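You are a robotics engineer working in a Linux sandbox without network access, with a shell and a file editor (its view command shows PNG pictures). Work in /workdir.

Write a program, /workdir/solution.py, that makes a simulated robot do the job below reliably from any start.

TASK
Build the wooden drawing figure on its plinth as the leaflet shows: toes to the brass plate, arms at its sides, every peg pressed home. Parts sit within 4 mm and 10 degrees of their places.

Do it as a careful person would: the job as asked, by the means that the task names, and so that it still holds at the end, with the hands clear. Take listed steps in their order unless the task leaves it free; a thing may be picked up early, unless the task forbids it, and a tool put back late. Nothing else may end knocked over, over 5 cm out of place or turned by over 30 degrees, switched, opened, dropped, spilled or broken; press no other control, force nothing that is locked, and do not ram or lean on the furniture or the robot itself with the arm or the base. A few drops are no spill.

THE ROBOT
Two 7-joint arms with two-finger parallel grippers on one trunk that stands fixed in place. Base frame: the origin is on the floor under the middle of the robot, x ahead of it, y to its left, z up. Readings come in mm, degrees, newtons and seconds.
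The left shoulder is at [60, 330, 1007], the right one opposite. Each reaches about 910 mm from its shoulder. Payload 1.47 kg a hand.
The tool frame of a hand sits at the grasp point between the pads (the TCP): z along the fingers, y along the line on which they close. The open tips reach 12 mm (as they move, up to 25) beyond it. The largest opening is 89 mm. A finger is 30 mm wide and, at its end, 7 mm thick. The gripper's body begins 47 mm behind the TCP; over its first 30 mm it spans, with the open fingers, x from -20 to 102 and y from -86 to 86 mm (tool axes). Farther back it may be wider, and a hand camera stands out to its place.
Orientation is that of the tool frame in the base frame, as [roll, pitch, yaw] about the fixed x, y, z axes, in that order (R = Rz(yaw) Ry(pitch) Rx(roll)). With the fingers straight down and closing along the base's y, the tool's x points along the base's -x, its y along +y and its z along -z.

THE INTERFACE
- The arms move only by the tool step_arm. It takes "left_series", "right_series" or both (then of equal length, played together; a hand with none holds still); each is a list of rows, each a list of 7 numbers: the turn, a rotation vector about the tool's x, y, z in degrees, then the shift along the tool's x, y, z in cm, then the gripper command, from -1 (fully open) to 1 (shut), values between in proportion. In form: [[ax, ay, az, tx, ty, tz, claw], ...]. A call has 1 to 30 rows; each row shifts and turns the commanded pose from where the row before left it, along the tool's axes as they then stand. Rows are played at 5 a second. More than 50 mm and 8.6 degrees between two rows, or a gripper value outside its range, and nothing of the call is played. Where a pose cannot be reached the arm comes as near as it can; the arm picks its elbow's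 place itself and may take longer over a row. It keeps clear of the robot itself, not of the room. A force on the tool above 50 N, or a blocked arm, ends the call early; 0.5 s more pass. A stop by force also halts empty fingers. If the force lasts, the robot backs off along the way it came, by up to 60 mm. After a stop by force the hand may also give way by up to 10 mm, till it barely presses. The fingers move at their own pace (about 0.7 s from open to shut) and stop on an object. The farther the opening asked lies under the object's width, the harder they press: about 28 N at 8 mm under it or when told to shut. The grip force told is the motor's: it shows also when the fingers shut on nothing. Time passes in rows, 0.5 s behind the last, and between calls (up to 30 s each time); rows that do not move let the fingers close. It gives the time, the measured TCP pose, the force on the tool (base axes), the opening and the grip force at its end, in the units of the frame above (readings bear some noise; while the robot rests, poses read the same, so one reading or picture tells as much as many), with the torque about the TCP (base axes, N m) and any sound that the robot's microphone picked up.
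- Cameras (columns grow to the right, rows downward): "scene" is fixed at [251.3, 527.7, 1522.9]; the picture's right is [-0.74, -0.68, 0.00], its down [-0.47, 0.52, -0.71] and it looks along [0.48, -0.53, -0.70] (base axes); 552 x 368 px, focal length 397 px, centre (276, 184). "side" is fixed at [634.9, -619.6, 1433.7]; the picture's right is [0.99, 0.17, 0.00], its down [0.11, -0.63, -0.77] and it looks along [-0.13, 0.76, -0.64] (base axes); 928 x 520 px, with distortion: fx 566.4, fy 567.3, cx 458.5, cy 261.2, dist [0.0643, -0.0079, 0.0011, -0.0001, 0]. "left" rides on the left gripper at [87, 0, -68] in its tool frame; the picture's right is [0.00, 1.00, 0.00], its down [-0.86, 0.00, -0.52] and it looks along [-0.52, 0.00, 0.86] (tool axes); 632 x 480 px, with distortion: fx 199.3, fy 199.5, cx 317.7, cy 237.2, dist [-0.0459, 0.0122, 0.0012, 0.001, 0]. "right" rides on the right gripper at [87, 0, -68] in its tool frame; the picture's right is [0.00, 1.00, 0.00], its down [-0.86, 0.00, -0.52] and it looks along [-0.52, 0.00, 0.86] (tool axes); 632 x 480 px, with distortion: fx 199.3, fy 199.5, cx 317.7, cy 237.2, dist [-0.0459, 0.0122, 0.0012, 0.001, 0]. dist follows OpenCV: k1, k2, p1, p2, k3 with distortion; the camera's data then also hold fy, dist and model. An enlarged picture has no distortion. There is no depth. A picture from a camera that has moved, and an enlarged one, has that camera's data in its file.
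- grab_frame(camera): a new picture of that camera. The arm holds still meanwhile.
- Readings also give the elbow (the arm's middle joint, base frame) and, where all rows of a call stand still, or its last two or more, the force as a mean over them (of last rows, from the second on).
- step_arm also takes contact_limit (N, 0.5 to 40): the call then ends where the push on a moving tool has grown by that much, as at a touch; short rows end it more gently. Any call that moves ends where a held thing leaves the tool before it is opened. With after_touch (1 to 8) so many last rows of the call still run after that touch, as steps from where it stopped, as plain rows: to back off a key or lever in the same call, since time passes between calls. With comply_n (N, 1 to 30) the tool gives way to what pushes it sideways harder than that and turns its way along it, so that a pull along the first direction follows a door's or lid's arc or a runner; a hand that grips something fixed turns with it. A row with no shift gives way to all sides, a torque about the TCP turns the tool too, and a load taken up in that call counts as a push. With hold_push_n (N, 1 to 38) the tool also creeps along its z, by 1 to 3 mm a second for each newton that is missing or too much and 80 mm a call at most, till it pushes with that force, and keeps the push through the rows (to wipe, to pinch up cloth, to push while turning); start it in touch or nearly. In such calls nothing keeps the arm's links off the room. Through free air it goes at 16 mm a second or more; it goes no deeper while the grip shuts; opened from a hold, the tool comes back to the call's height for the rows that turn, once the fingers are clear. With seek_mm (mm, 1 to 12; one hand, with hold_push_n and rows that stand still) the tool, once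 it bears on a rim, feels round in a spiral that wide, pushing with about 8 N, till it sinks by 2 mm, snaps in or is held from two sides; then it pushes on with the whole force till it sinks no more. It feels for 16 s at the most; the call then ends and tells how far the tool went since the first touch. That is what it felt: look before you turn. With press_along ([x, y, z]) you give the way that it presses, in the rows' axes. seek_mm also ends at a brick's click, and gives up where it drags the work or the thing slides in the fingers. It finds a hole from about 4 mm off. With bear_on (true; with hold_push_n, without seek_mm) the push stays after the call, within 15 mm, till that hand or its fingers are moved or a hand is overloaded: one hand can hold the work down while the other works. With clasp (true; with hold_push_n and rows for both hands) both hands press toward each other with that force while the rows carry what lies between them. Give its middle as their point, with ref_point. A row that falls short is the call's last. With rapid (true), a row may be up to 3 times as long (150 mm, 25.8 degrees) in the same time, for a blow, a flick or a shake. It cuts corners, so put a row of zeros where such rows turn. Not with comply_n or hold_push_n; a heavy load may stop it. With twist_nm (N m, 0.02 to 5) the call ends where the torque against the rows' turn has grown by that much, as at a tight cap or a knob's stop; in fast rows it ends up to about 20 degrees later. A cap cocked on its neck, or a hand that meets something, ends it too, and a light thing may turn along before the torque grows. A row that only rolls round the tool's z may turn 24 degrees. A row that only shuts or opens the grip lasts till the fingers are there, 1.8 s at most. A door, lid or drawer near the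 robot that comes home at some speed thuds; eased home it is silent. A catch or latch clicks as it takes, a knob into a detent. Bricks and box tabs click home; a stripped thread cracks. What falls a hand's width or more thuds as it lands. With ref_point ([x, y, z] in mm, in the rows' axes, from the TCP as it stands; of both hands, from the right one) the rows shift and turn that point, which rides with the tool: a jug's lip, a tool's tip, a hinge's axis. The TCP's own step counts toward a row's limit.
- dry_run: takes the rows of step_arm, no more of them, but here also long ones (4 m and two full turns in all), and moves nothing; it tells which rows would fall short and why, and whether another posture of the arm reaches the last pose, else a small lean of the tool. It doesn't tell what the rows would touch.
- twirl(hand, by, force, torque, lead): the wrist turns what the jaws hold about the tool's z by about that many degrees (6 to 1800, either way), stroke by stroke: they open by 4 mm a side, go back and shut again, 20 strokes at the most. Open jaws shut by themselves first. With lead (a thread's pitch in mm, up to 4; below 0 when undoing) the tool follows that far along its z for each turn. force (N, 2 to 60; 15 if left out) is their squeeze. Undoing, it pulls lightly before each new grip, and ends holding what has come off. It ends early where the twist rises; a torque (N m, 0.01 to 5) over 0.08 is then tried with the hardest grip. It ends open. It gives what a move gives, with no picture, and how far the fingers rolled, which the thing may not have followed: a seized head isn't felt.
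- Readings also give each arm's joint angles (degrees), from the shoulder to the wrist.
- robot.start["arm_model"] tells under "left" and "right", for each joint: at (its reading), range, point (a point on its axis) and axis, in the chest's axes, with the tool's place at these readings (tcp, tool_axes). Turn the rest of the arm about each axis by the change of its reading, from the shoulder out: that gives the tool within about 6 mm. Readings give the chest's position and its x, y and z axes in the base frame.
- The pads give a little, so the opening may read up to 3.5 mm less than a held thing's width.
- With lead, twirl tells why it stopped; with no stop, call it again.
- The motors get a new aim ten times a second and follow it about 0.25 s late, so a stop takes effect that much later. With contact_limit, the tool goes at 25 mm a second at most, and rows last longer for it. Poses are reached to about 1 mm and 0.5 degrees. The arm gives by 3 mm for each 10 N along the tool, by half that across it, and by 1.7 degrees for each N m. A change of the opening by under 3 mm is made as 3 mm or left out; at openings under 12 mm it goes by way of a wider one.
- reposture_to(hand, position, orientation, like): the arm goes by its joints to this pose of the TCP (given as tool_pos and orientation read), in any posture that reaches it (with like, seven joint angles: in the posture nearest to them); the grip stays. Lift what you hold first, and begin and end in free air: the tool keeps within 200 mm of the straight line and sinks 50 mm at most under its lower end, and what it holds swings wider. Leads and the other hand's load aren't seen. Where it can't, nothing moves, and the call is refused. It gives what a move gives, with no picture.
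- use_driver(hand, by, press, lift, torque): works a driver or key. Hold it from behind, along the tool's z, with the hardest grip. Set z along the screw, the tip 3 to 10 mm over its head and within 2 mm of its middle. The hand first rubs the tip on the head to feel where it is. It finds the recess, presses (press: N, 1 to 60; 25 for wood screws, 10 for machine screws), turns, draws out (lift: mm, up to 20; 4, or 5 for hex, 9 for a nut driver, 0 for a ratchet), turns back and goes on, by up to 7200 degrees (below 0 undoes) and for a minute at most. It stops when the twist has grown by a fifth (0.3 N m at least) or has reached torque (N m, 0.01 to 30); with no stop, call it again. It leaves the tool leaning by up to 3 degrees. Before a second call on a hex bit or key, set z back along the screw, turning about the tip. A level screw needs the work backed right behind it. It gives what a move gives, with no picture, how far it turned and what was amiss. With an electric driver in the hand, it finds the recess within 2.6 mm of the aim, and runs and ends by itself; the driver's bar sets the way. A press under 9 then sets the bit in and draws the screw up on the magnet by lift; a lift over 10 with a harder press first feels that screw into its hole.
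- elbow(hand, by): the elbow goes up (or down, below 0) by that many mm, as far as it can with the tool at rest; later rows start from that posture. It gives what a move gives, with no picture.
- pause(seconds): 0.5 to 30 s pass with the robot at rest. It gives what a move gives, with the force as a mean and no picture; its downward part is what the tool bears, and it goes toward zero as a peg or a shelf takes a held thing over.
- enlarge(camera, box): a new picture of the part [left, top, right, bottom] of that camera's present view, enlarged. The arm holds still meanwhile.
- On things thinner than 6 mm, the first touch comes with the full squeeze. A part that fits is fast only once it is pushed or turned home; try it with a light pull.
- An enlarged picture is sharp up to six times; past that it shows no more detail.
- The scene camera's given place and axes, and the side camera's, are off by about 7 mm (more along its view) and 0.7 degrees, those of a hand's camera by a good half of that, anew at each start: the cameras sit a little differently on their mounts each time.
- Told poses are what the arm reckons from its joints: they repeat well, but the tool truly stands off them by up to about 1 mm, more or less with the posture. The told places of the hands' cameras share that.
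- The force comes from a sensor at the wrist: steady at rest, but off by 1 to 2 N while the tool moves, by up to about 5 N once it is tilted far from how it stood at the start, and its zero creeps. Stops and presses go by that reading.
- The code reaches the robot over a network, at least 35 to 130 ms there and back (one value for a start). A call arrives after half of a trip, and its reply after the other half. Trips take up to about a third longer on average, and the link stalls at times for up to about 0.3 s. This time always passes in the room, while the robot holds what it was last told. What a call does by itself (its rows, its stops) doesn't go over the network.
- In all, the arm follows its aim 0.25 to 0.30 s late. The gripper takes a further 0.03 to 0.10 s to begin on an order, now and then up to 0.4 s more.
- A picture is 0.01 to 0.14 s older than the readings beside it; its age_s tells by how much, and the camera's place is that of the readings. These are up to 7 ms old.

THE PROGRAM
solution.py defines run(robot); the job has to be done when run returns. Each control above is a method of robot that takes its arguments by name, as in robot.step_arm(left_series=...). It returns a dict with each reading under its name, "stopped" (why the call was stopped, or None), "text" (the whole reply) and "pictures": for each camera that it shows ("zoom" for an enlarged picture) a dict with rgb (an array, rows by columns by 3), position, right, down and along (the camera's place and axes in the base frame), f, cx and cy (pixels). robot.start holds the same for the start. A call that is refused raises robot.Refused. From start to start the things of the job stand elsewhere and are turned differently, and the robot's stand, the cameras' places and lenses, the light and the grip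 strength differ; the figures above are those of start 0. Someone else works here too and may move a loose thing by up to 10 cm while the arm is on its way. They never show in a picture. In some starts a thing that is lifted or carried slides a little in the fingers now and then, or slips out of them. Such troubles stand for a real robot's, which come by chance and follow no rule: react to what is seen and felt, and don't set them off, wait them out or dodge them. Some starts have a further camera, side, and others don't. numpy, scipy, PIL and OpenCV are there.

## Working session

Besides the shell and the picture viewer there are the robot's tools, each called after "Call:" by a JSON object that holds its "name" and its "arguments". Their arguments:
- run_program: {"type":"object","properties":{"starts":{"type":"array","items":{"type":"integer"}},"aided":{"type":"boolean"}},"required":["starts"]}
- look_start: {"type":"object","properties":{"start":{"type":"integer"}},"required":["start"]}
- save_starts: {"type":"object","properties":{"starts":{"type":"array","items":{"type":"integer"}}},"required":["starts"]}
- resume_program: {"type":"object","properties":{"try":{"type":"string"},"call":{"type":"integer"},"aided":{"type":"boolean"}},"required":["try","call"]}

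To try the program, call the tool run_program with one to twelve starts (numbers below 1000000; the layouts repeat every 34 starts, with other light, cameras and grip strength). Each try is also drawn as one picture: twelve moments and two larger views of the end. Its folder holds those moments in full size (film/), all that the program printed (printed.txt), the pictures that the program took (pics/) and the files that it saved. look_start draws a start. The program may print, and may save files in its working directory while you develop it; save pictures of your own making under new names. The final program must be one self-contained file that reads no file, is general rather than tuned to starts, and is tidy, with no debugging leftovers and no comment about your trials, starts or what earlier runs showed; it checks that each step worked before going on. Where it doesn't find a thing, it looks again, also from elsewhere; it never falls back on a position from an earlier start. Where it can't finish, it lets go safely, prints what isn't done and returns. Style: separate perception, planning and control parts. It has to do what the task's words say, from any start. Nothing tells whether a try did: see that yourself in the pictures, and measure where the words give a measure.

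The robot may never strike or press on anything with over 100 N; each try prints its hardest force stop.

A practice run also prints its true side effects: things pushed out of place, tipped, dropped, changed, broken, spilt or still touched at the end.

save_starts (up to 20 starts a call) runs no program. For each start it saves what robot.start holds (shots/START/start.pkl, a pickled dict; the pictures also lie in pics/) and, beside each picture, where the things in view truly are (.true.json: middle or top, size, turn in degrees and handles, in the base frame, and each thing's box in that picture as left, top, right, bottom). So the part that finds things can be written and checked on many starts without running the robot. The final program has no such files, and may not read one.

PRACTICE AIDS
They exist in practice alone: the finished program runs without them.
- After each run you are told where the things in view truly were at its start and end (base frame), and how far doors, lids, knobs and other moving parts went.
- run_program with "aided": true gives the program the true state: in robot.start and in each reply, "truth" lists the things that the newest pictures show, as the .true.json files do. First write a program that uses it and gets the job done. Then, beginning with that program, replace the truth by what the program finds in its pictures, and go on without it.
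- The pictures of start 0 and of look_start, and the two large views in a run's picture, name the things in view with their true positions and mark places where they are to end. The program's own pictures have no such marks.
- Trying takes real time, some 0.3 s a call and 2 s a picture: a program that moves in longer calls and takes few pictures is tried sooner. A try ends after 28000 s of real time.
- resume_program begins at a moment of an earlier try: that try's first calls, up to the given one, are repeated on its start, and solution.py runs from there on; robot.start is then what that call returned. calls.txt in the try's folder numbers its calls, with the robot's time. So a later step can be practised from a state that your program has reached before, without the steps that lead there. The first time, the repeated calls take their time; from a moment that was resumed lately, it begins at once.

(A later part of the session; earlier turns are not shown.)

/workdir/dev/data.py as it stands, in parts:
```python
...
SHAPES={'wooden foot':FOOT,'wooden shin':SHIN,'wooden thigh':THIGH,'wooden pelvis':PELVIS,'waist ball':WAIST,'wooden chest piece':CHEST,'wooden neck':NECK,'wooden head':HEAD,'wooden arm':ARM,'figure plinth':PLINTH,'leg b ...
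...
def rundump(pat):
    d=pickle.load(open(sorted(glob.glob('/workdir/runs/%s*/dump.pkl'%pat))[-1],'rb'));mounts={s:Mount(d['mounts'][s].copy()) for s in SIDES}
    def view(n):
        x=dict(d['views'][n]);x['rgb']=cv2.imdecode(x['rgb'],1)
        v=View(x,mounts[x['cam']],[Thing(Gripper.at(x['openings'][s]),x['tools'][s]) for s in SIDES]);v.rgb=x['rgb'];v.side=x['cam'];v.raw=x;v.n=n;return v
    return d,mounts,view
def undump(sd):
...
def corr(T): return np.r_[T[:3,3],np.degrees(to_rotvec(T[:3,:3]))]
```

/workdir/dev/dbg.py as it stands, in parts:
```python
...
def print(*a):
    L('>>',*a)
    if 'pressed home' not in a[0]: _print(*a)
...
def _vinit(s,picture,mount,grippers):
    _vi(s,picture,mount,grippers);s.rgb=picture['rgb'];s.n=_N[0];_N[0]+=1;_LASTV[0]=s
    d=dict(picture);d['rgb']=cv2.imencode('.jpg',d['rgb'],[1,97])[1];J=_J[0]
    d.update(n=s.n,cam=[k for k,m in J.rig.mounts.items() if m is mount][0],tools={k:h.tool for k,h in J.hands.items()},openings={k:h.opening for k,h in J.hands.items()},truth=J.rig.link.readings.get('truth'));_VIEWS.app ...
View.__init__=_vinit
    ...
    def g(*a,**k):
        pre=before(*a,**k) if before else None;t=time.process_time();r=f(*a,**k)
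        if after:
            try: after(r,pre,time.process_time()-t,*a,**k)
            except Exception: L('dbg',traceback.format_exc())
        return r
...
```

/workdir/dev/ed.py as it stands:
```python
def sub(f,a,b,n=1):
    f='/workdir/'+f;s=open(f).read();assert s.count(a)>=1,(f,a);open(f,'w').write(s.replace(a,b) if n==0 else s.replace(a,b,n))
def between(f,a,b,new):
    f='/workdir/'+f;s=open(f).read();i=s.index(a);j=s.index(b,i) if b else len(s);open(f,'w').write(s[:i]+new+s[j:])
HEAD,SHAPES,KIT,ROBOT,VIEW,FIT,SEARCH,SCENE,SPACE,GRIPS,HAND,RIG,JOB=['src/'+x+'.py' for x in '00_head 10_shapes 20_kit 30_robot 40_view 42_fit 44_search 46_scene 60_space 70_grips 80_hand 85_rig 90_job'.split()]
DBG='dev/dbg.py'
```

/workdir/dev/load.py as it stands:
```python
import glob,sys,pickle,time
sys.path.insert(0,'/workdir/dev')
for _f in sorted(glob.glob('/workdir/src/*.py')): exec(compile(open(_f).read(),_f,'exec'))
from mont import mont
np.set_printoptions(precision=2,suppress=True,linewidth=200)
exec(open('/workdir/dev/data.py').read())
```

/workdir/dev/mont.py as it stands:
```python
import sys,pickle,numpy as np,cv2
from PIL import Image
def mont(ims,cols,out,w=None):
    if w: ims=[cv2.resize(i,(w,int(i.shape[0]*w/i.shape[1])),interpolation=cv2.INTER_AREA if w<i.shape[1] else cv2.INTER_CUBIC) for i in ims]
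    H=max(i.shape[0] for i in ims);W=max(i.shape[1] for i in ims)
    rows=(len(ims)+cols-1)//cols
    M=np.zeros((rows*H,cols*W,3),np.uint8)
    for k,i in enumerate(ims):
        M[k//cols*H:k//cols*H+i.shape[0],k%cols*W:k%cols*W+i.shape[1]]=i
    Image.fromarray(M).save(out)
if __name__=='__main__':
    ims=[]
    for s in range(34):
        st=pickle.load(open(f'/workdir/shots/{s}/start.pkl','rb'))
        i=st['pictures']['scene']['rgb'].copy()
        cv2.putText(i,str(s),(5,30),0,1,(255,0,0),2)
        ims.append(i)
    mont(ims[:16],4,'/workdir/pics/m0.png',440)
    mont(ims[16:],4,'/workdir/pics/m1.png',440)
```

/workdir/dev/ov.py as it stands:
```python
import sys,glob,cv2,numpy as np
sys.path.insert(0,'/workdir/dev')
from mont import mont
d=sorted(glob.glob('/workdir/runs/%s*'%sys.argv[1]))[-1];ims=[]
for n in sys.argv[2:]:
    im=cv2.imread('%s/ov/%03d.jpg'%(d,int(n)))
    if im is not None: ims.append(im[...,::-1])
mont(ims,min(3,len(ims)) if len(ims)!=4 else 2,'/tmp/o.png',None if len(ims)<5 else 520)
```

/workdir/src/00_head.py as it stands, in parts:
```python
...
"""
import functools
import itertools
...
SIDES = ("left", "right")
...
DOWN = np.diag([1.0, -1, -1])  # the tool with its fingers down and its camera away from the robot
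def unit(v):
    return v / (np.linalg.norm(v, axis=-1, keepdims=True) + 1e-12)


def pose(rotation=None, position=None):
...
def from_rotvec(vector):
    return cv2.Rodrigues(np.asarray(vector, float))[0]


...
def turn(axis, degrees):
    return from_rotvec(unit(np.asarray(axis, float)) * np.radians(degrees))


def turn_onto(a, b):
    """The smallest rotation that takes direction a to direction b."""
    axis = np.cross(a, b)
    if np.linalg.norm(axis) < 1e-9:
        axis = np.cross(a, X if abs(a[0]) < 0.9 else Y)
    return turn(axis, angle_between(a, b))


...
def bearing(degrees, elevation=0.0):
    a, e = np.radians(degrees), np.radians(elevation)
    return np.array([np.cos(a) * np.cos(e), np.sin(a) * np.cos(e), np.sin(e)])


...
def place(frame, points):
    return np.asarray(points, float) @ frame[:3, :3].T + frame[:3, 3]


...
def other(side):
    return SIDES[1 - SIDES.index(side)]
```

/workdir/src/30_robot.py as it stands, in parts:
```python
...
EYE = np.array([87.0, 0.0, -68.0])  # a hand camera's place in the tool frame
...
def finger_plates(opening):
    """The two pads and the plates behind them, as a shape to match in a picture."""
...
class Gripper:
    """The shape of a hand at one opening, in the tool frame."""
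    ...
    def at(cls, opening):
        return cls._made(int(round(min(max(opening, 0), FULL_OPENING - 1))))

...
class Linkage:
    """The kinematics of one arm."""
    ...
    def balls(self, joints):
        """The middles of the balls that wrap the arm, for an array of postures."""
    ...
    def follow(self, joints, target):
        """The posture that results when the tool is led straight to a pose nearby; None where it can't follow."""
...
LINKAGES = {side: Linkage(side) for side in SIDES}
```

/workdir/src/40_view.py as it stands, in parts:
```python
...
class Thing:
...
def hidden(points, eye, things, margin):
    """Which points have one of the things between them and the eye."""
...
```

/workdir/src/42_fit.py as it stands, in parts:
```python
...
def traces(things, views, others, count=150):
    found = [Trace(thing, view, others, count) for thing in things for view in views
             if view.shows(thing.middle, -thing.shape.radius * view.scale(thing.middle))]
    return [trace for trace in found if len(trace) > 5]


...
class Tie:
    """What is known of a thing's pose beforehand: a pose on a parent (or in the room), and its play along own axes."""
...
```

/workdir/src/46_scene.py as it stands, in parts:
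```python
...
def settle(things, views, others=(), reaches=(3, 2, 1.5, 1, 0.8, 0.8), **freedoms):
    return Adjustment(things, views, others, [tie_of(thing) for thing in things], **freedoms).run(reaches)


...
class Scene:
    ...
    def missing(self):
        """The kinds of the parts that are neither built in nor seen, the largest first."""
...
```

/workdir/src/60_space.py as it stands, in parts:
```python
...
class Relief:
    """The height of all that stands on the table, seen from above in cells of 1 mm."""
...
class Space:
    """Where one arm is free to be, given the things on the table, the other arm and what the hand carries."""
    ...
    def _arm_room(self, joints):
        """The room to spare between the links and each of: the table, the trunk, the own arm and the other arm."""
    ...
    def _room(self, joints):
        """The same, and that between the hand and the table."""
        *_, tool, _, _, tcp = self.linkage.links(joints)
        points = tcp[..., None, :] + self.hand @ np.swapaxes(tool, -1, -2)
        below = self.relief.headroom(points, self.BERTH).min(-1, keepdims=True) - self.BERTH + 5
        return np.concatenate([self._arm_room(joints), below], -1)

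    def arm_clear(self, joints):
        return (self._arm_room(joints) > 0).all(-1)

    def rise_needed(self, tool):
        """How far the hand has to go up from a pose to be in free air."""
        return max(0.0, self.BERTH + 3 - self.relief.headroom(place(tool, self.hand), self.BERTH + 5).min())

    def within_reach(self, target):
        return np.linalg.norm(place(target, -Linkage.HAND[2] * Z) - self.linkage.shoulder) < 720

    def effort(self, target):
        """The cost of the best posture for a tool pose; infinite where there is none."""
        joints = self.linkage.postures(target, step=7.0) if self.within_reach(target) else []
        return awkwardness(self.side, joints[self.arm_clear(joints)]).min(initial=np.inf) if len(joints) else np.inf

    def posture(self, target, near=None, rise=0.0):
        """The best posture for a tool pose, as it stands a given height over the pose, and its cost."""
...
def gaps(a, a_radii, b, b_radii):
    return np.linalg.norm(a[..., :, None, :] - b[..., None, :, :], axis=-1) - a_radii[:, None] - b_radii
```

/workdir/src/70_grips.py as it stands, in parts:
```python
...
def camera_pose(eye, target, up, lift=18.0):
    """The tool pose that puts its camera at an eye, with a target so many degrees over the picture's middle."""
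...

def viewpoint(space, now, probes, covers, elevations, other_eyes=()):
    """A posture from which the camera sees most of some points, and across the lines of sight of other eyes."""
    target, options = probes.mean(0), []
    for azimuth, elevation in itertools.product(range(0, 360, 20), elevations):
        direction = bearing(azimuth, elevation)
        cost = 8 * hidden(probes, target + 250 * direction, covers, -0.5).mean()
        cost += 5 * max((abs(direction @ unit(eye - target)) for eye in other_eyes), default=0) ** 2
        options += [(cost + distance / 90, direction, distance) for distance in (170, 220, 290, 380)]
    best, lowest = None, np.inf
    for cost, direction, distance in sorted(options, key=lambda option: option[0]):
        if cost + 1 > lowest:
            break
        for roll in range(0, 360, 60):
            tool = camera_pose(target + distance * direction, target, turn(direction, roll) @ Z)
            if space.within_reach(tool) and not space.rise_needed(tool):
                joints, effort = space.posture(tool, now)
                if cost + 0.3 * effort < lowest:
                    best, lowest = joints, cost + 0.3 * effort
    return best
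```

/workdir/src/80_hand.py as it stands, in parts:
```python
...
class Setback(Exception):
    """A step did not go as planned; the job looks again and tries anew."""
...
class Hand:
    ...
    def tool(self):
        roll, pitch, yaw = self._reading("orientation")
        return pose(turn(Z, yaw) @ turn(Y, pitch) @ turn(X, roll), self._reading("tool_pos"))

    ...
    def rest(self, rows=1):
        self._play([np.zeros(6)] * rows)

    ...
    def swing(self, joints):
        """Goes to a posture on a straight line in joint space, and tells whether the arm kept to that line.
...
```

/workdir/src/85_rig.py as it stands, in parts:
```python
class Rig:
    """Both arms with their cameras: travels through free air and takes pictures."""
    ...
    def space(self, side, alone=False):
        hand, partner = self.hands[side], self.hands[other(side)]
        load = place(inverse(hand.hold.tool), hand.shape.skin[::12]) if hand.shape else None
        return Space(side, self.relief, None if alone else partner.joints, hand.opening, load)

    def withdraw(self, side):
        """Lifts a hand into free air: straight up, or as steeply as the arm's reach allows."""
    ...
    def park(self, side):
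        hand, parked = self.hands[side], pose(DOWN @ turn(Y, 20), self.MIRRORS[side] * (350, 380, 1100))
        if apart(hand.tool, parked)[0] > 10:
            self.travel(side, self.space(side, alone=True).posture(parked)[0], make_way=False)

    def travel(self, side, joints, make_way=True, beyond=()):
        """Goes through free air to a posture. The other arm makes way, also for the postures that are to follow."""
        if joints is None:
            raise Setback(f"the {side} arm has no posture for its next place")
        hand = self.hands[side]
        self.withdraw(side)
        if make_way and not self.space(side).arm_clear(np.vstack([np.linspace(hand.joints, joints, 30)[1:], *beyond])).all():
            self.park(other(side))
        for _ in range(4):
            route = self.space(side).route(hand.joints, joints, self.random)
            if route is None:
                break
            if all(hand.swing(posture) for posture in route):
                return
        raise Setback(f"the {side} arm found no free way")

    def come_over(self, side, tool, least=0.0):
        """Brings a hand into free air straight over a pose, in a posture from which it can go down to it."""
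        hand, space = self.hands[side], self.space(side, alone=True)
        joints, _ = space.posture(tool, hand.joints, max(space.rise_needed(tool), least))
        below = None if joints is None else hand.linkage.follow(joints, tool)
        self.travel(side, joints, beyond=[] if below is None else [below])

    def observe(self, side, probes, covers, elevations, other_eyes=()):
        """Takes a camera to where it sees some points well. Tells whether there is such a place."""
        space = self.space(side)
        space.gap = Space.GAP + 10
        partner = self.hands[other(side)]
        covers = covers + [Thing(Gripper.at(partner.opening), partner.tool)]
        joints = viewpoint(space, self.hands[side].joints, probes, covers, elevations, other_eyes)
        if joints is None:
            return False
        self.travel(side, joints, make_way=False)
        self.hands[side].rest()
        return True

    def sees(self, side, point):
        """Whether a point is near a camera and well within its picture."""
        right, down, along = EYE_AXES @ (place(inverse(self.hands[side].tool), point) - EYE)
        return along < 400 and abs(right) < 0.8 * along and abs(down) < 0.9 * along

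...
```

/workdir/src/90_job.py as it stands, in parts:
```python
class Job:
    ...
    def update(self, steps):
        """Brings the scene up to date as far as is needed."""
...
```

Call:
{"name": "run_program", "arguments": {"starts": [14,48], "aided": true}}

```text
start 14: the program ran to its end; ended at 1036 s after 786 calls; force stops 0; side effects: none; picture: runs/035_start14/film.png
truly, at the start (base frame, mm): figure plinth middle [609.0, -38.0, 749.0], turned -165.0 degrees; wooden pelvis middle [625.0, -173.0, 770.0], turned -86.0 degrees; wooden arm middle [691.0, -178.0, 840.0], turned 94.0 degrees; wooden arm middle [696.0, -237.0, 840.0], turned -86.0 degrees; wooden foot middle [551.0, 227.0, 764.0], turned -94.0 degrees; wooden shin middle [610.0, 223.0, 785.0], turned -94.0 degrees; wooden thigh middle [665.0, 220.0, 786.0], turned -94.0 degrees; wooden foot middle [546.0, 147.0, 764.0], turned -94.0 degrees; wooden shin middle [660.0, 140.0, 785.0], turned -94.0 degrees; wooden thigh middle [605.0, 143.0, 786.0], turned -94.0 degrees; waist ball middle [566.0, -162.0, 763.0], turned -86.0 degrees; wooden chest piece middle [631.0, -257.0, 784.0], turned -86.0 degrees; wooden neck middle [570.0, -217.0, 760.0], turned -86.0 degrees; wooden head middle [574.0, -272.0, 771.0], turned -86.0 degrees; leg board middle [607.0, 183.0, 748.0], turned -94.0 degrees; figure leaflet middle [832.0, 180.0, 873.0], turned -90.0 degrees
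truly, at the end (base frame, mm): figure plinth middle [609.0, -38.0, 749.0], turned -165.0 degrees; wooden pelvis middle [625.0, -173.0, 770.0], turned -86.0 degrees; wooden arm middle [691.0, -178.0, 840.0], turned 94.0 degrees; wooden arm middle [696.0, -237.0, 840.0], turned -86.0 degrees; wooden foot middle [551.0, 227.0, 764.0], turned -94.0 degrees; wooden shin middle [610.0, 223.0, 785.0], turned -94.0 degrees; wooden thigh middle [665.0, 220.0, 786.0], turned -94.0 degrees; wooden foot middle [546.0, 147.0, 764.0], turned -94.0 degrees; wooden shin middle [660.0, 140.0, 785.0], turned -94.0 degrees; wooden thigh middle [605.0, 143.0, 786.0], turned -94.0 degrees; waist ball middle [566.0, -162.0, 763.0], turned -86.0 degrees; wooden chest piece middle [631.0, -257.0, 784.0], turned -86.0 degrees; wooden neck middle [570.0, -217.0, 760.0], turned -86.0 degrees; wooden head middle [574.0, -272.0, 771.0], turned -86.0 degrees; leg board middle [607.0, 183.0, 748.0], turned -94.0 degrees; trunk board middle [628.0, -212.0, 821.0], turned -86.0 degrees
the right arm found no free way
calls 725 time 1036.3 cpu 21.673473527

start 48: the program ran to its end; ended at 1059 s after 765 calls; force stops 0; side effects: none; picture: runs/035_start48/film.png
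truly, at the start (base frame, mm): figure plinth middle [609.0, -38.0, 749.0], turned -165.0 degrees; wooden pelvis middle [625.0, -173.0, 770.0], turned -86.0 degrees; wooden arm middle [691.0, -178.0, 840.0], turned 94.0 degrees; wooden arm middle [696.0, -237.0, 840.0], turned -86.0 degrees; wooden foot middle [551.0, 227.0, 764.0], turned -94.0 degrees; wooden shin middle [610.0, 223.0, 785.0], turned -94.0 degrees; wooden thigh middle [665.0, 220.0, 786.0], turned -94.0 degrees; wooden foot middle [546.0, 147.0, 764.0], turned -94.0 degrees; wooden shin middle [660.0, 140.0, 785.0], turned -94.0 degrees; wooden thigh middle [605.0, 143.0, 786.0], turned -94.0 degrees; waist ball middle [566.0, -162.0, 763.0], turned -86.0 degrees; wooden chest piece middle [631.0, -257.0, 784.0], turned -86.0 degrees; wooden neck middle [570.0, -217.0, 760.0], turned -86.0 degrees; wooden head middle [574.0, -272.0, 771.0], turned -86.0 degrees; leg board middle [607.0, 183.0, 748.0], turned -94.0 degrees; figure leaflet middle [832.0, 180.0, 873.0], turned -90.0 degrees
truly, at the end (base frame, mm): figure plinth middle [609.0, -38.0, 749.0], turned -165.0 degrees; wooden pelvis middle [625.0, -173.0, 770.0], turned -86.0 degrees; wooden arm middle [691.0, -178.0, 840.0], turned 94.0 degrees; wooden arm middle [696.0, -237.0, 840.0], turned -86.0 degrees; wooden foot middle [551.0, 227.0, 764.0], turned -94.0 degrees; wooden shin middle [610.0, 223.0, 785.0], turned -94.0 degrees; wooden thigh middle [665.0, 220.0, 786.0], turned -94.0 degrees; wooden foot middle [546.0, 147.0, 764.0], turned -94.0 degrees; wooden shin middle [660.0, 140.0, 785.0], turned -94.0 degrees; wooden thigh middle [605.0, 143.0, 786.0], turned -94.0 degrees; waist ball middle [566.0, -162.0, 763.0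], turned -86.0 degrees; wooden chest piece middle [631.0, -257.0, 784.0], turned -86.0 degrees; wooden neck middle [570.0, -217.0, 760.0], turned -86.0 degrees; wooden head middle [574.0, -272.0, 771.0], turned -86.0 degrees; figure leaflet middle [832.0, 180.0, 873.0], turned -90.0 degrees; leg board middle [607.0, 183.0, 748.0], turned -94.0 degrees
the right arm found no free way
the left arm found no free way
calls 703 time 1058.6 cpu 22.55157403
```

```bash
cd /workdir; cut -c1-260 runs/035_start*/log.txt; cat > dev/r3.py <<'EOF'
exec(open('/workdir/dev/load.py').read())
np.set_printoptions(precision=0,suppress=True,linewidth=220)
rows=[]
for f in [f for a in sys.argv[1:] for f in sorted(glob.glob('/workdir/runs/%s*/dump.pkl'%a))]:
    for t,s,a,b,o,load,q in pickle.load(open(f,'rb')).get('rep',[]):
        K=LINKAGES[s];P=np.linspace(a,b,9);g=gaps(K.balls(P),Linkage.RADII,LINKAGES[other(s)].balls(o),Linkage.RADII)
        err=-1 if q is None else np.linalg.norm(K.balls(q)-K.balls(b),axis=1).max()
        room=Space(s,Relief([]) if not rows else R)._arm_room(P).min(0) if rows or not globals().update(R=Relief([])) else 0
        rows.append((g.min(),err,load))
        if err<0 or err>15: print(f.split('/')[3],'%.0f'%t,s,'err %.0f'%err,'gap %.0f'%g.min(),[int(x) for x in np.unravel_index(g.argmin(),g.shape)],'room',room[2:],'load',load,a,b,None if q is None else q-b,K.tool(b)[:3,3])
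rows=np.array(rows);print(len(rows),np.histogram(rows[:,0],[-99,0,20,30,40,50,70,100,150,999])[0],np.percentile(rows[:,1],[50,90,99]))
EOF
python3 dev/r3.py 035
```

```text
 329 >> the right arm found no free way
 229 >> the right arm found no free way
 514 >> the left arm found no free way
035_start14 250 right err 20 gap 66 [0, 16, 14] room [276. 262. 200.] load False [ -71.   52.   86.   98.   24.   60. -113.] [ -84.   52.  105.  106.   14.   48. -127.] [-1. -4. -1. -0.  6.  1. -4.] [ 606. -234. 1203.]
1428 [  0   0   0  41 183 329 216 157 502] [2. 4. 9.]
```

```bash
cd /workdir; cat dev/p1.py; cat dev/ly.py; cat > dev/fake.py <<'EOF'
class FakeRobot:
    class Refused(Exception): pass
    def __init__(s):
        s.q={'left':np.array([63.7,-32.2,-24.6,117.1,-12.9,92.6,-138.0]),'right':np.array([55.1,-19.7,-16.8,115.4,-5.6,83.6,-140.2])};s.open={k:88.8 for k in SIDES};s.calls=0
        s.aim={k:LINKAGES[k].tool(s.q[k]) for k in SIDES}
        s.start=s.reply();s.start['pictures']={k:dict(f=199,cx=317,cy=237) for k in SIDES}
    def reply(s):
        r=dict(text='',stopped=None,time=s.calls);s.calls+=1
        for k in SIDES:
            T=LINKAGES[k].tool(s.q[k]);r[k+'_tool_pos']=T[:3,3];r[k+'_orientation']=Rotation.from_matrix(T[:3,:3]).as_euler('xyz',degrees=True);r[k+'_joint angles']=s.q[k];r[k+'_opening']=s.open[k];r[k+'_ft_force']=np.zeros(3)
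        return r
    def reposture_to(s,hand,position,orientation,like):
        s.q[hand]=np.array(like);s.aim[hand]=LINKAGES[hand].tool(s.q[hand]);return s.reply()
    def step_arm(s,left_series=None,right_series=None,**k):
        for side,rows in (('left',left_series),('right',right_series)):
            for r in rows or []:
                s.aim[side]=s.aim[side]@pose(from_rotvec(np.radians(r[:3])),10*np.array(r[3:6]));q=LINKAGES[side].follow(s.q[side],s.aim[side]);s.open[side]=(1-r[6])/2*88.8
                if q is not None: s.q[side]=q
        return s.reply()
EOF
cat > dev/r4.py <<'EOF'
exec(open('/workdir/dev/load.py').read());exec(open('/workdir/dev/fake.py').read())
np.set_printoptions(precision=0)
rig=Rig(FakeRobot());R=np.random.default_rng(1);n=0;t0=time.time()
_r=Space.route
def route(s,a,b,r):
    t=time.time();x=_r(s,a,b,r)
    if x is None: print('fail',s.side,a,b,s._room(a),s._room(b),'%.1f'%(time.time()-t),traceback.extract_stack()[-3].name)
    return x
import traceback
Space.route=route
while n<150:
    side=SIDES[R.integers(2)]
    p=np.array([R.uniform(540,700),R.uniform(-120,120),R.uniform(950,1060)])
    T=pose(turn(Z,R.uniform(0,360))@turn(Y,R.uniform(0,70))@DOWN@turn(Z,R.uniform(0,360)),p)
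    sp=rig.space(side,alone=True)
    if sp.effort(T)>5 or sp.rise_needed(T): continue
    n+=1
    try:
        rig.come_over(side,T)
        tip=place(T,25*Z);eyes=[rig.hands[side].eye]
        for k in range(2):
            if rig.observe(other(side),tip+8*np.array([X,-X,Y,-Y,-Z]),[],(12,25,40),eyes): eyes.append(rig.hands[other(side)].eye)
    except Setback as e: print(str(e))
print(time.time()-t0,rig.link.robot.calls)
EOF
python3 dev/r4.py
```

```text
exec(open('dev/load.py').read())
S=pickle.load(open('dev/scenes.pkl','rb'));BY={s.name:s for s in SHAPES.values()}
def scene_of(L):
    T=[Thing(BY[n],p) for n,p,_ in L];f=lambda s:[t for t in T if t.shape is s]
    sc=Scene(f(PLINTH)[0],f(LEG_BOARD)+f(TRUNK_BOARD),None)
    lb=f(LEG_BOARD)[0];sc.leaflet=Thing(LEAFLET,seat(lb.pose[0,3]+220,lb.pose[1,3]-5,TABLE,-90))
    sc.loose=[t for t in T if t.shape not in BASES and t.shape is not LEAFLET];return sc
if __name__=='__main__':
  for k in list(S)[int(sys.argv[1]):int(sys.argv[2])]:
    sc=scene_of(S[k]);o=k[-13:-11]+' '
    for st in STEPS:
        t0=time.time();parts=[t for t in sc.loose if t.shape is st.shape]
        if parts:
            P=Planner(sc,st);t1=time.time();part,s,mv=P.pick(parts,[])
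            if mv:
                T=laying(Scene.__new__(Scene) if 0 else sc,s.side,s.grip,part.shape,part.middle);o+='| MOVE %.0f w%.0f '%(P.note[0],s.grip.width)
                if T is None: o+='nowhere '
                else: part.pose=T@inverse(s.grip.tool);P=Planner(sc,st);part,s,mv=P.pick([part],[]);o+=str(T[:2,3].astype(int))+'again'*mv
            if part is None: o+='| %s NONE %d '%(st.shape.name[:4],len(P.placings));part=parts[0]
            elif lean(part.pose)>8 or P.note[0]>6: o+='| %s%s %s%s %.0f w%.0f t%.0f (%.0fs) '%(st.shape.name[:4],'*' if lean(part.pose)>8 else '',s.side[0],'' if P.note[1] else 'H',P.note[0],s.grip.width,angle_between(s.tool[:3,2],-Z),time.time()-t0)
            sc.loose.remove(part)
        sc.figure[st.name]=Thing(st.shape,sc.plinth.pose@st.seat,sc.plinth,st.seat)
    print(o,flush=True)
import json,glob
for s in range(34):
    T={}
    for f in glob.glob(f'shots/{s}/pics/*.true.json'):
        for t in json.load(open(f))['things']: T[(t['name'],tuple(t['centre']))]=t
    pl=[t for t in T.values() if 'plinth' in t['name']]
    o=f"{s:2d} P{[int(x) for x in pl[0]['centre'][:2]]}{int(pl[0]['yaw'])} " if pl else f'{s} '
    for t in T.values():
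        if t['name'] in('figure leaflet',): continue
        if t.get('tilt',0)>8: o+=' %s:%d(%d,%d,%d)'%(t['name'].replace('wooden ','')[:4],t['tilt'],*[t['centre'][0],t['centre'][1],t['centre'][2]-740])
    print(o.replace(', ',','))
fail right [  18.   39.   47.  113. -132.   90.  134.] [ -46.   45.   46.  104. -106.  -56.  101.] [166. 200. 143. 251. 169.  11.  12.] [  9.  51. 256. 224. 125.  41.  38.] 2.3 observe
the right arm found no free way
fail right [ -12.   32.   12.   92.   68.   90. -124.] [ 71.  50.  -5.  78. -77. 103. 128.] [ 82. 116. 213. 281. 168.  13.  37.] [163.  97.   4. 297. 149.  16.  15.] 2.3 observe
the right arm found no free way
fail right [ -7. -53.  -3. 142.   1.  71. -10.] [-103.  -98.   56.   51.   47.   92.  125.] [326. 367. 184. 180. 191.  93. 327.] [123. 157.   4. 315. 165.  17.  44.] 2.6 observe
the right arm found no free way
fail right [ -3.  48.   5.  58.  64. 101. -55.] [ 55.  36.  25. 101. -97. 105. 134.] [137. 171. 212. 312. 152.  11.  57.] [187. 221.  28. 269. 142.  31.  77.] 2.6 observe
the right arm found no free way
fail right [-13.  28.   5.  58.  41. 108.   5.] [  16.   23.   52.  137. -103.  105.  149.] [343. 377. 211. 312. 139.  28. 171.] [148. 182.  42. 207. 126.  28.  38.] 2.4 observe
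the right arm found no free way
fail left [ -9. -53.  -3. 142.   2.  71. -11.] [ 56.  50.  19.  68. -83. 107. 121.] [327. 367. 182. 180. 191. 272. 327.] [243. 177.  46. 306. 141.  13.  39.] 2.6 observe
the left arm found no free way
fail left [-18.  20.  14.  83.  55.  84.  13.] [  34.   38.   56.  112. -103.  123.  136.] [271. 306. 208. 292. 176.  41. 141.] [199. 233.  21. 252.  98.  15. 131.] 2.3 observe
the left arm found no free way
fail right [ 52.  20.  16. 118.  76. -60.  11.] [  41.   57.   42.   77. -109.  124.  125.] [246. 288.  49. 212. 117.  13.  69.] [ 78. 112. 100. 297. 109.  14.  30.] 1.5 observe
the right arm found no free way
97.47920560836792 3818
```

```bash
cd /workdir; cat > /tmp/e.py <<'EOF'
exec(open('/workdir/dev/ed.py').read())
between(GRIPS,'def viewpoint(',None,'''def viewpoints(space, now, probes, covers, elevations, other_eyes=()):
    """Postures from which the camera sees most of some points, and across the lines of sight of other eyes; the best first."""
    target, options, found = probes.mean(0), [], []
    for azimuth, elevation in itertools.product(range(0, 360, 20), elevations):
        direction = bearing(azimuth, elevation)
        cost = 8 * hidden(probes, target + 250 * direction, covers, -0.5).mean()
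        cost += 5 * max((abs(direction @ unit(eye - target)) for eye in other_eyes), default=0) ** 2
        options += [(cost + distance / 90, direction, distance) for distance in (170, 220, 290, 380)]
    for cost, direction, distance in sorted(options, key=lambda option: option[0]):
        while found and found[0][0] < cost + 1:
            yield found.pop(0)[1]
        for roll in range(0, 360, 60):
            tool = camera_pose(target + distance * direction, target, turn(direction, roll) @ Z)
            if space.within_reach(tool) and not space.rise_needed(tool):
                joints, effort = space.posture(tool, now)
                if joints is not None:
                    bisect.insort(found, (cost + 0.3 * effort, joints), key=lambda option: option[0])
    yield from (joints for _, joints in found)
''')
sub(HEAD,'import functools','import bisect\nimport functools')
between(RIG,'''        space = self.space(side)
        space.gap''','    def sees','''        hand, partner, space = self.hands[side], self.hands[other(side)], self.space(side)
        space.gap += 10
        covers = covers + [Thing(Gripper.at(partner.opening), partner.tool)]
        self.withdraw(side)
        for joints in itertools.islice(viewpoints(space, hand.joints, probes, covers, elevations, other_eyes), 6):
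            if self._go(side, joints):
                hand.rest()
                return True
        return False

''')
between(RIG,'''        for _ in range(4):
            route''','    def come_over','''        if not self._go(side, joints):
            self.park(other(side)) if make_way else None
            raise Setback(f"the {side} arm found no free way")

    def _go(self, side, joints):
        """Follows a free way to a posture, and plans anew where the arm strays from it. Tells whether it got there."""
        hand = self.hands[side]
        for _ in range(4):
            route = self.space(side).route(hand.joints, joints, self.random)
            if route is None or all(hand.swing(posture) for posture in route):
                return route is not None
        return False

''')
between(RIG,'''        if make_way and not''','    def _go','''        way = np.vstack([np.linspace(hand.joints, joints, 30)[1:], *beyond])
        if make_way and not self.space(side).arm_clear(way).all():
            self.park(other(side))
        if not self._go(side, joints):
            raise Setback(f"the {side} arm found no free way")

''')
EOF
python3 /tmp/e.py; python3 -V; python3 dev/r4.py
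```

```text
Python 3.13.15
fail right [  18.   39.   47.  113. -132.   90.  134.] [ -46.   45.   46.  104. -106.  -56.  101.] [166. 200. 143. 251. 169.  11.  12.] [  9.  51. 256. 224. 125.  41.  38.] 2.3 observe
fail right [ -7. -53.  -3. 142.   1.  71. -10.] [-103.  -98.   56.   51.   47.   92.  125.] [326. 367. 184. 180. 191.  93. 327.] [123. 157.   4. 315. 165.  17.  44.] 3.2 observe
fail right [-35.   3.  18. 117.  75.  77.  -1.] [-103.  -98.   56.   51.   47.   92.  125.] [176. 210. 195. 244. 185.  20.  88.] [123. 157.   4. 315. 165.  17.  44.] 2.9 observe
fail right [-35.   3.  18. 117.  75.  77.  -1.] [-126.  -98.  -24.   38.  120.  126.  125.] [176. 210. 195. 244. 185.  20.  88.] [181. 202.  56. 317. 104.  15.  74.] 2.7 observe
fail right [-13.  28.   5.  58.  41. 108.   5.] [  16.   23.   52.  137. -103.  105.  149.] [343. 377. 211. 312. 139.  28. 171.] [148. 182.  42. 207. 126.  28.  38.] 2.2 observe
fail left [-18.  20.  14.  83.  55.  84.  13.] [  34.   38.   56.  112. -103.  123.  136.] [271. 306. 208. 292. 176.  41. 141.] [199. 233.  21. 252.  98.  15. 131.] 2.2 observe
fail right [ 52.  20.  16. 118.  76. -60.  11.] [  41.   57.   42.   77. -109.  124.  125.] [246. 288.  49. 212. 117.  13.  69.] [ 78. 112. 100. 297. 109.  14.  30.] 1.3 observe
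99.29180955886841 3915
```

```bash
cd /workdir; python3 dev/ov.py 031_start15 12 13 14 15 38 39
```

```text
(no output)
```

View /tmp/o.png

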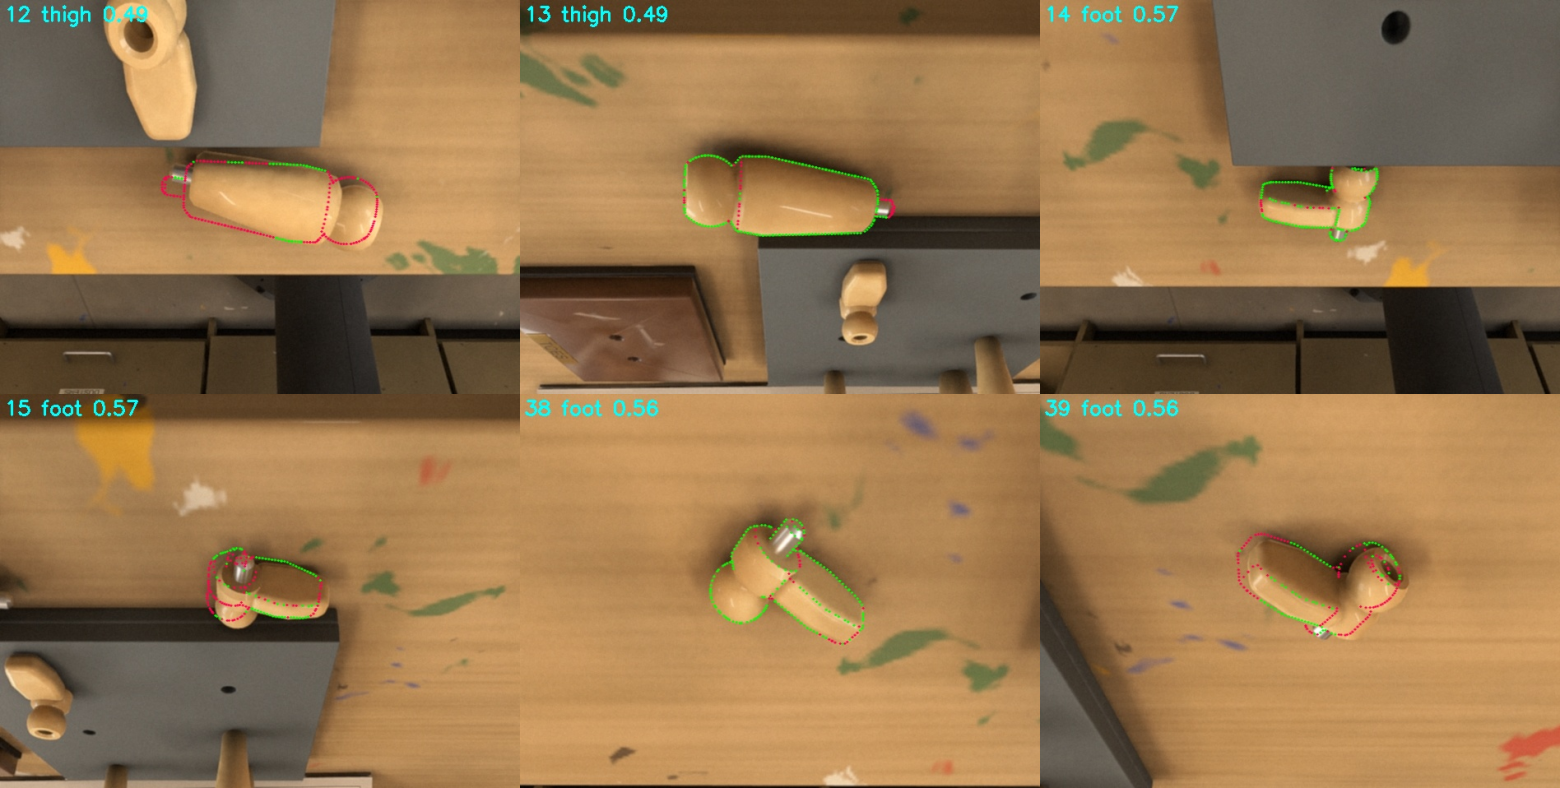

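```bash
cd /workdir; cat > dev/m1.py <<'EOF'
exec(open('/workdir/dev/load.py').read())
for run in sys.argv[1:]:
    d,mounts,view=rundump(run);ev=[e for e in d['events'] if e[0]=='survey'];sc=undump(ev[0][3]);n1=ev[0][2]
    print(run,'views',n1,{k:corr(m.correction) for k,m in mounts.items()})
    V=[view(n) for n in range(n1)]
    fing=[]
    for v in V[8:10]:
        T=v.grippers[SIDES.index(v.side)].pose;fing.append((Tie(Thing(finger_plates(v.raw['openings'][v.side]),T),T,(0.3,0.3,3,.1,.1,.1),axes=turn_onto(Z,20*Z-EYE)),v))
    W=V[:8]+V[10:]
    for v in V[10:]:
        for s in sc.missing():
            pass
    things=sc.things([sc.leaflet])
    for t in V[0].raw['truth']:
        if t['name'] in SHAPES and t.get('tilt',0)>8: print(t)
    for it in range(3):
        settle(things,W,reaches=(4,3,2,1.5,1,.8),loose_views=W,fingers=fing)
    print({k:corr(m.correction) for k,m in mounts.items()})
    for v in W: print(v.n,v.side,corr(v.correction),len(traces(things,[v],things)))
EOF
python3 dev/m1.py 031_start15 031_start3
```

```text
031_start15 views 18 {'left': array([-2.39,  2.54, -3.08, -0.02, -0.25, -0.26]), 'right': array([ 0.39,  0.59, -3.94,  0.17, -0.01, -0.27])}
{'name': 'wooden foot', 'centre': [563.0, 238.0, 749.0], 'size': [18.0, 38.0, 30.0], 'yaw': -50.0, 'tilt': 94, 'foot_top_z': [737.0, 760.0]}
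{'name': 'wooden thigh', 'centre': [558.0, 108.0, 752.0], 'size': [26.0, 26.0, 74.0], 'yaw': 161.0, 'tilt': 85, 'foot_top_z': [730.0, 773.0]}
{'name': 'wooden chest piece', 'centre': [728.0, -305.0, 754.0], 'size': [55.0, 33.0, 54.0], 'yaw': 89.0, 'tilt': 82, 'foot_top_z': [730.0, 778.0]}
{'left': array([-4.19,  1.85, -2.91, -0.05, -0.1 , -0.12]), 'right': array([ 0.37,  0.49, -3.83,  0.1 ,  0.02, -0.17])}
0 left [-0.61  0.25 -0.22  0.07 -0.08 -0.07] 7
1 left [-0.13  0.3  -0.19  0.01 -0.03  0.05] 6
2 left [-0.96 -0.39 -0.34 -0.05 -0.02 -0.04] 6
3 left [-0.91  0.89  0.06  0.02 -0.06 -0.01] 14
4 right [ 0.32 -0.23 -0.33  0.08  0.02  0.01] 10
5 right [ 0.93  0.97  0.36 -0.1  -0.06  0.  ] 10
6 right [ 0.95  0.27 -0.48 -0.02  0.03  0.06] 9
7 right [ 0.    1.22 -0.95  0.05  0.   -0.04] 14
10 right [ 1.75  0.82  0.81 -0.06  0.02  0.04] 4
11 right [-1.42 -0.53 -0.5  -0.02  0.09 -0.08] 4
12 left [-0.62 -0.42  0.58 -0.   -0.04 -0.02] 2
13 left [ 0.51 -0.05 -0.6  -0.02 -0.02  0.06] 6
14 left [-0.99 -0.    0.21  0.   -0.03 -0.02] 1
15 left [ 0.72  0.03 -0.04 -0.04  0.1   0.05] 6
16 left [-0.85 -0.31  0.18  0.01 -0.03 -0.02] 1
17 left [ 0.75  0.    0.07 -0.02  0.11  0.02] 6
031_start3 views 16 {'left': array([ 1.13,  0.58,  0.73, -0.33,  0.02,  0.06]), 'right': array([ 0.18, -1.52,  9.45,  0.04,  0.45,  0.23])}
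{'name': 'wooden shin', 'centre': [510.0, 358.0, 749.0], 'size': [20.0, 20.0, 72.0], 'yaw': 166.0, 'tilt': 85, 'foot_top_z': [733.0, 764.0]}
{'name': 'wooden foot', 'centre': [697.0, 381.0, 749.0], 'size': [18.0, 38.0, 30.0], 'yaw': 40.0, 'tilt': 94, 'foot_top_z': [737.0, 760.0]}
{'name': 'wooden shin', 'centre': [520.0, 194.0, 749.0], 'size': [20.0, 20.0, 72.0], 'yaw': -155.0, 'tilt': 85, 'foot_top_z': [733.0, 764.0]}
{'left': array([ 1.23,  0.96,  1.39, -0.29, -0.02,  0.05]), 'right': array([ 0.29, -1.52,  9.26,  0.03,  0.45,  0.25])}
0 left [ 0.31 -0.8  -1.41  0.14  0.07 -0.06] 13
1 left [ 0.63  0.11 -0.23 -0.05 -0.05 -0.04] 10
2 left [-0.78  0.02 -0.18 -0.07  0.01  0.  ] 11
3 left [ 0.43 -0.35 -0.65  0.01  0.09  0.11] 16
4 right [ 0.48 -0.35  0.48  0.07 -0.01 -0.01] 9
5 right [ 0.81  1.39  0.97 -0.03 -0.01  0.03] 9
6 right [ 0.67 -0.07 -0.45 -0.04  0.15  0.06] 9
7 right [ 0.92  0.93 -0.64 -0.06  0.03 -0.06] 16
10 left [-0.78  0.26  0.4  -0.03 -0.01 -0.02] 3
11 left [ 0.71  0.57  0.02 -0.06 -0.09 -0.05] 6
12 left [-0.73  0.01  1.11  0.01 -0.04  0.  ] 3
13 left [ 0.25  0.42  1.03 -0.02  0.06  0.09] 6
14 left [-0.67  0.65 -0.04 -0.01 -0.07 -0.01] 3
15 left [ 0.1   0.06 -0.06  0.02  0.01  0.01] 2
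```

```bash
cd /workdir; for r in 031_start3 031_start26 031_start21; do echo $r; grep "  match\|surveyed" runs/$r/log.txt | cut -c1-110 | awk '$2=="surveyed" || $4>0.44' | head -50; done
```

```text
031_start3
  90   match shin 0.70 [510. 359. 748.] [510. 358. 746.] lean 84 [10, 11]
 101   match shin 0.81 [521. 194. 749.] [520. 193. 747.] lean 85 [12, 13]
 113   match foot 0.74 [697. 382. 748.] [698. 380. 749.] lean 93 [14, 15]
 113 surveyed cpu 24 missing [] plinth [603.6  95.4] 85.7 leaflet [834. 279.] -90
 224   match foot 0.67 [645. 446. 749.] [645. 446. 747.] lean 94 [24, 25]
 260   match foot 0.69 [644. 447. 748.] [644. 446. 747.] lean 93 [28, 29]
 326   match foot 0.70 [ 615. -254.  754.] [ 616. -255.  751.] lean 17 [37, 38]
 423   match shin 0.58 [584. 447. 749.] [581. 442. 748.] lean 91 [46, 47]
 498   match shin 0.47 [584. 443. 749.] [582. 442. 747.] lean 89 [56, 57]
 498 surveyed cpu 12 missing ['shin'] plinth [603.5  95.2] 85.7 leaflet [819. 281.] -86
 625   match shin 0.51 [584. 444. 749.] [582. 442. 747.] lean 89 [73, 74]
 625 surveyed cpu 12 missing ['shin'] plinth [603.6  95. ] 85.7 leaflet [834. 279.] -90
 700   match shin 0.46 [584. 444. 749.] [581. 442. 747.] lean 91 [83, 84]
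 700 surveyed cpu 10 missing ['shin'] plinth [603.3  95.2] 85.7 leaflet [835. 279.] -90
 782   match shin 0.57 [584. 444. 749.] [582. 442. 748.] lean 91 [93, 94]
 782 surveyed cpu 11 missing ['shin'] plinth [603.6  95. ] 85.7 leaflet [834. 279.] -90
 854   match shin 0.62 [584. 444. 749.] [583. 442. 748.] lean 90 [103, 104]
 854 surveyed cpu 11 missing [] plinth [603.6  95.2] 85.7 leaflet [807. 302.] -90
1379 surveyed cpu 26 missing ['arm', 'chest', 'head'] plinth [602.3  98. ] 86.5 leaflet [834. 279.] -90
1474 surveyed cpu 21 missing ['arm', 'chest', 'head'] plinth [602.1  98.2] 86.5 leaflet [834. 279.] -90
1565   match chest 0.52 [926.  28. 752.] [936.   7. 765.] lean 72 [188, 189]
1581 surveyed cpu 23 missing ['arm', 'chest', 'head'] plinth [602.2  98.1] 86.5 leaflet [820. 284.] -95
1660 surveyed cpu 13 missing ['chest', 'head'] plinth [602.2  98.4] 86.4 leaflet [834. 279.] -90
1712 surveyed cpu 14 missing ['chest', 'head'] plinth [602.3  98.1] 86.4 leaflet [834. 279.] -90
1779 surveyed cpu 12 missing ['chest', 'head'] plinth [602.2  98.2] 86.6 leaflet [834. 279.] -90
031_start26
  91   match shin 0.58 [717. 235. 749.] [716. 233. 745.] lean 89 [10, 11]
 108   match chest 0.87 [ 699. -350.  765.] [ 699. -349.  764.] lean 97 [12, 13]
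 119   match waist ball 0.66 [564. -76. 751.] [563. -74. 752.] lean 52 [14, 15]
 132   match foot 0.68 [567. 123. 748.] [567. 121. 747.] lean 93 [16, 17]
 141   match thigh 0.82 [774. 153. 751.] [773. 152. 750.] lean 85 [18, 19]
 158 surveyed cpu 32 missing ['shin'] plinth [704.8 -63.7] -97.1 leaflet [885. 207.] -90
 260   match foot 0.60 [632. 288. 749.] [632. 288. 747.] lean 90 [30, 31]
 336   match shin 0.62 [717. 235. 748.] [716. 233. 745.] lean 88 [40, 41]
 347   match foot 0.61 [633. 289. 748.] [632. 287. 748.] lean 91 [42, 43]
 347 surveyed cpu 19 missing [] plinth [704.9 -63.8] -97.0 leaflet [872. 129.] -95
 378   match foot 0.68 [634. 308. 750.] [632. 306. 747.] lean 91 [46, 47]
 560   match shin 0.55 [693. 288. 750.] [695. 291. 749.] lean 89 [68, 69]
 634   match shin 0.52 [695. 292. 749.] [694. 291. 747.] lean 89 [78, 79]
 634 surveyed cpu 11 missing ['thigh', 'shin'] plinth [704.8 -63.8] -97.0 leaflet [863. 132.] -91
 710   match shin 0.51 [695. 292. 749.] [694. 291. 747.] lean 89 [88, 89]
 710 surveyed cpu 14 missing ['thigh', 'shin'] plinth [705.  -63.9] -97.1 leaflet [865. 130.] -91
 786   match shin 0.82 [696. 292. 748.] [695. 290. 748.] lean 84 [98, 99]
 794   match thigh 0.79 [774. 153. 751.] [773. 151. 750.] lean 85 [100, 101]
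 794 surveyed cpu 13 missing [] plinth [704.9 -64. ] -97.1 leaflet [607. 582.] -90
 933   match thigh 0.76 [773. 153. 752.] [773. 151. 750.] lean 85 [117, 118]
1303   match chest 0.78 [ 701. -351.  765.] [ 705. -355.  757.] lean 81 [158, 159]
1346   match chest 0.73 [ 663. -411.  757.] [ 663. -414.  754.] lean 82 [161, 162]
031_start21
  78   match chest 0.74 [ 634. -174.  771.] [ 633. -173.  773.] lean 82 [10, 11]
  91   match foot 0.49 [691. 376. 749.] [690. 374. 746.] lean 96 [12, 13]
 130 surveyed cpu 21 missing ['foot'] plinth [635.3  66.5] -173.4 leaflet [811. 247.] -90
 281   match foot 0.61 [691. 376. 748.] [691. 374. 749.] lean 93 [40, 41]
 281 surveyed cpu 14 missing [] plinth [635.2  66.6] -173.4 leaflet [832. 245.] -91
 322   match foot 0.60 [651. 453. 749.] [651. 450. 748.] lean 91 [43, 44]
 402   match foot 0.61 [650. 453. 748.] [651. 450. 748.] lean 91 [53, 54]
 402 surveyed cpu 15 missing [] plinth [635.   66.4] -173.4 leaflet [833. 245.] -90
```

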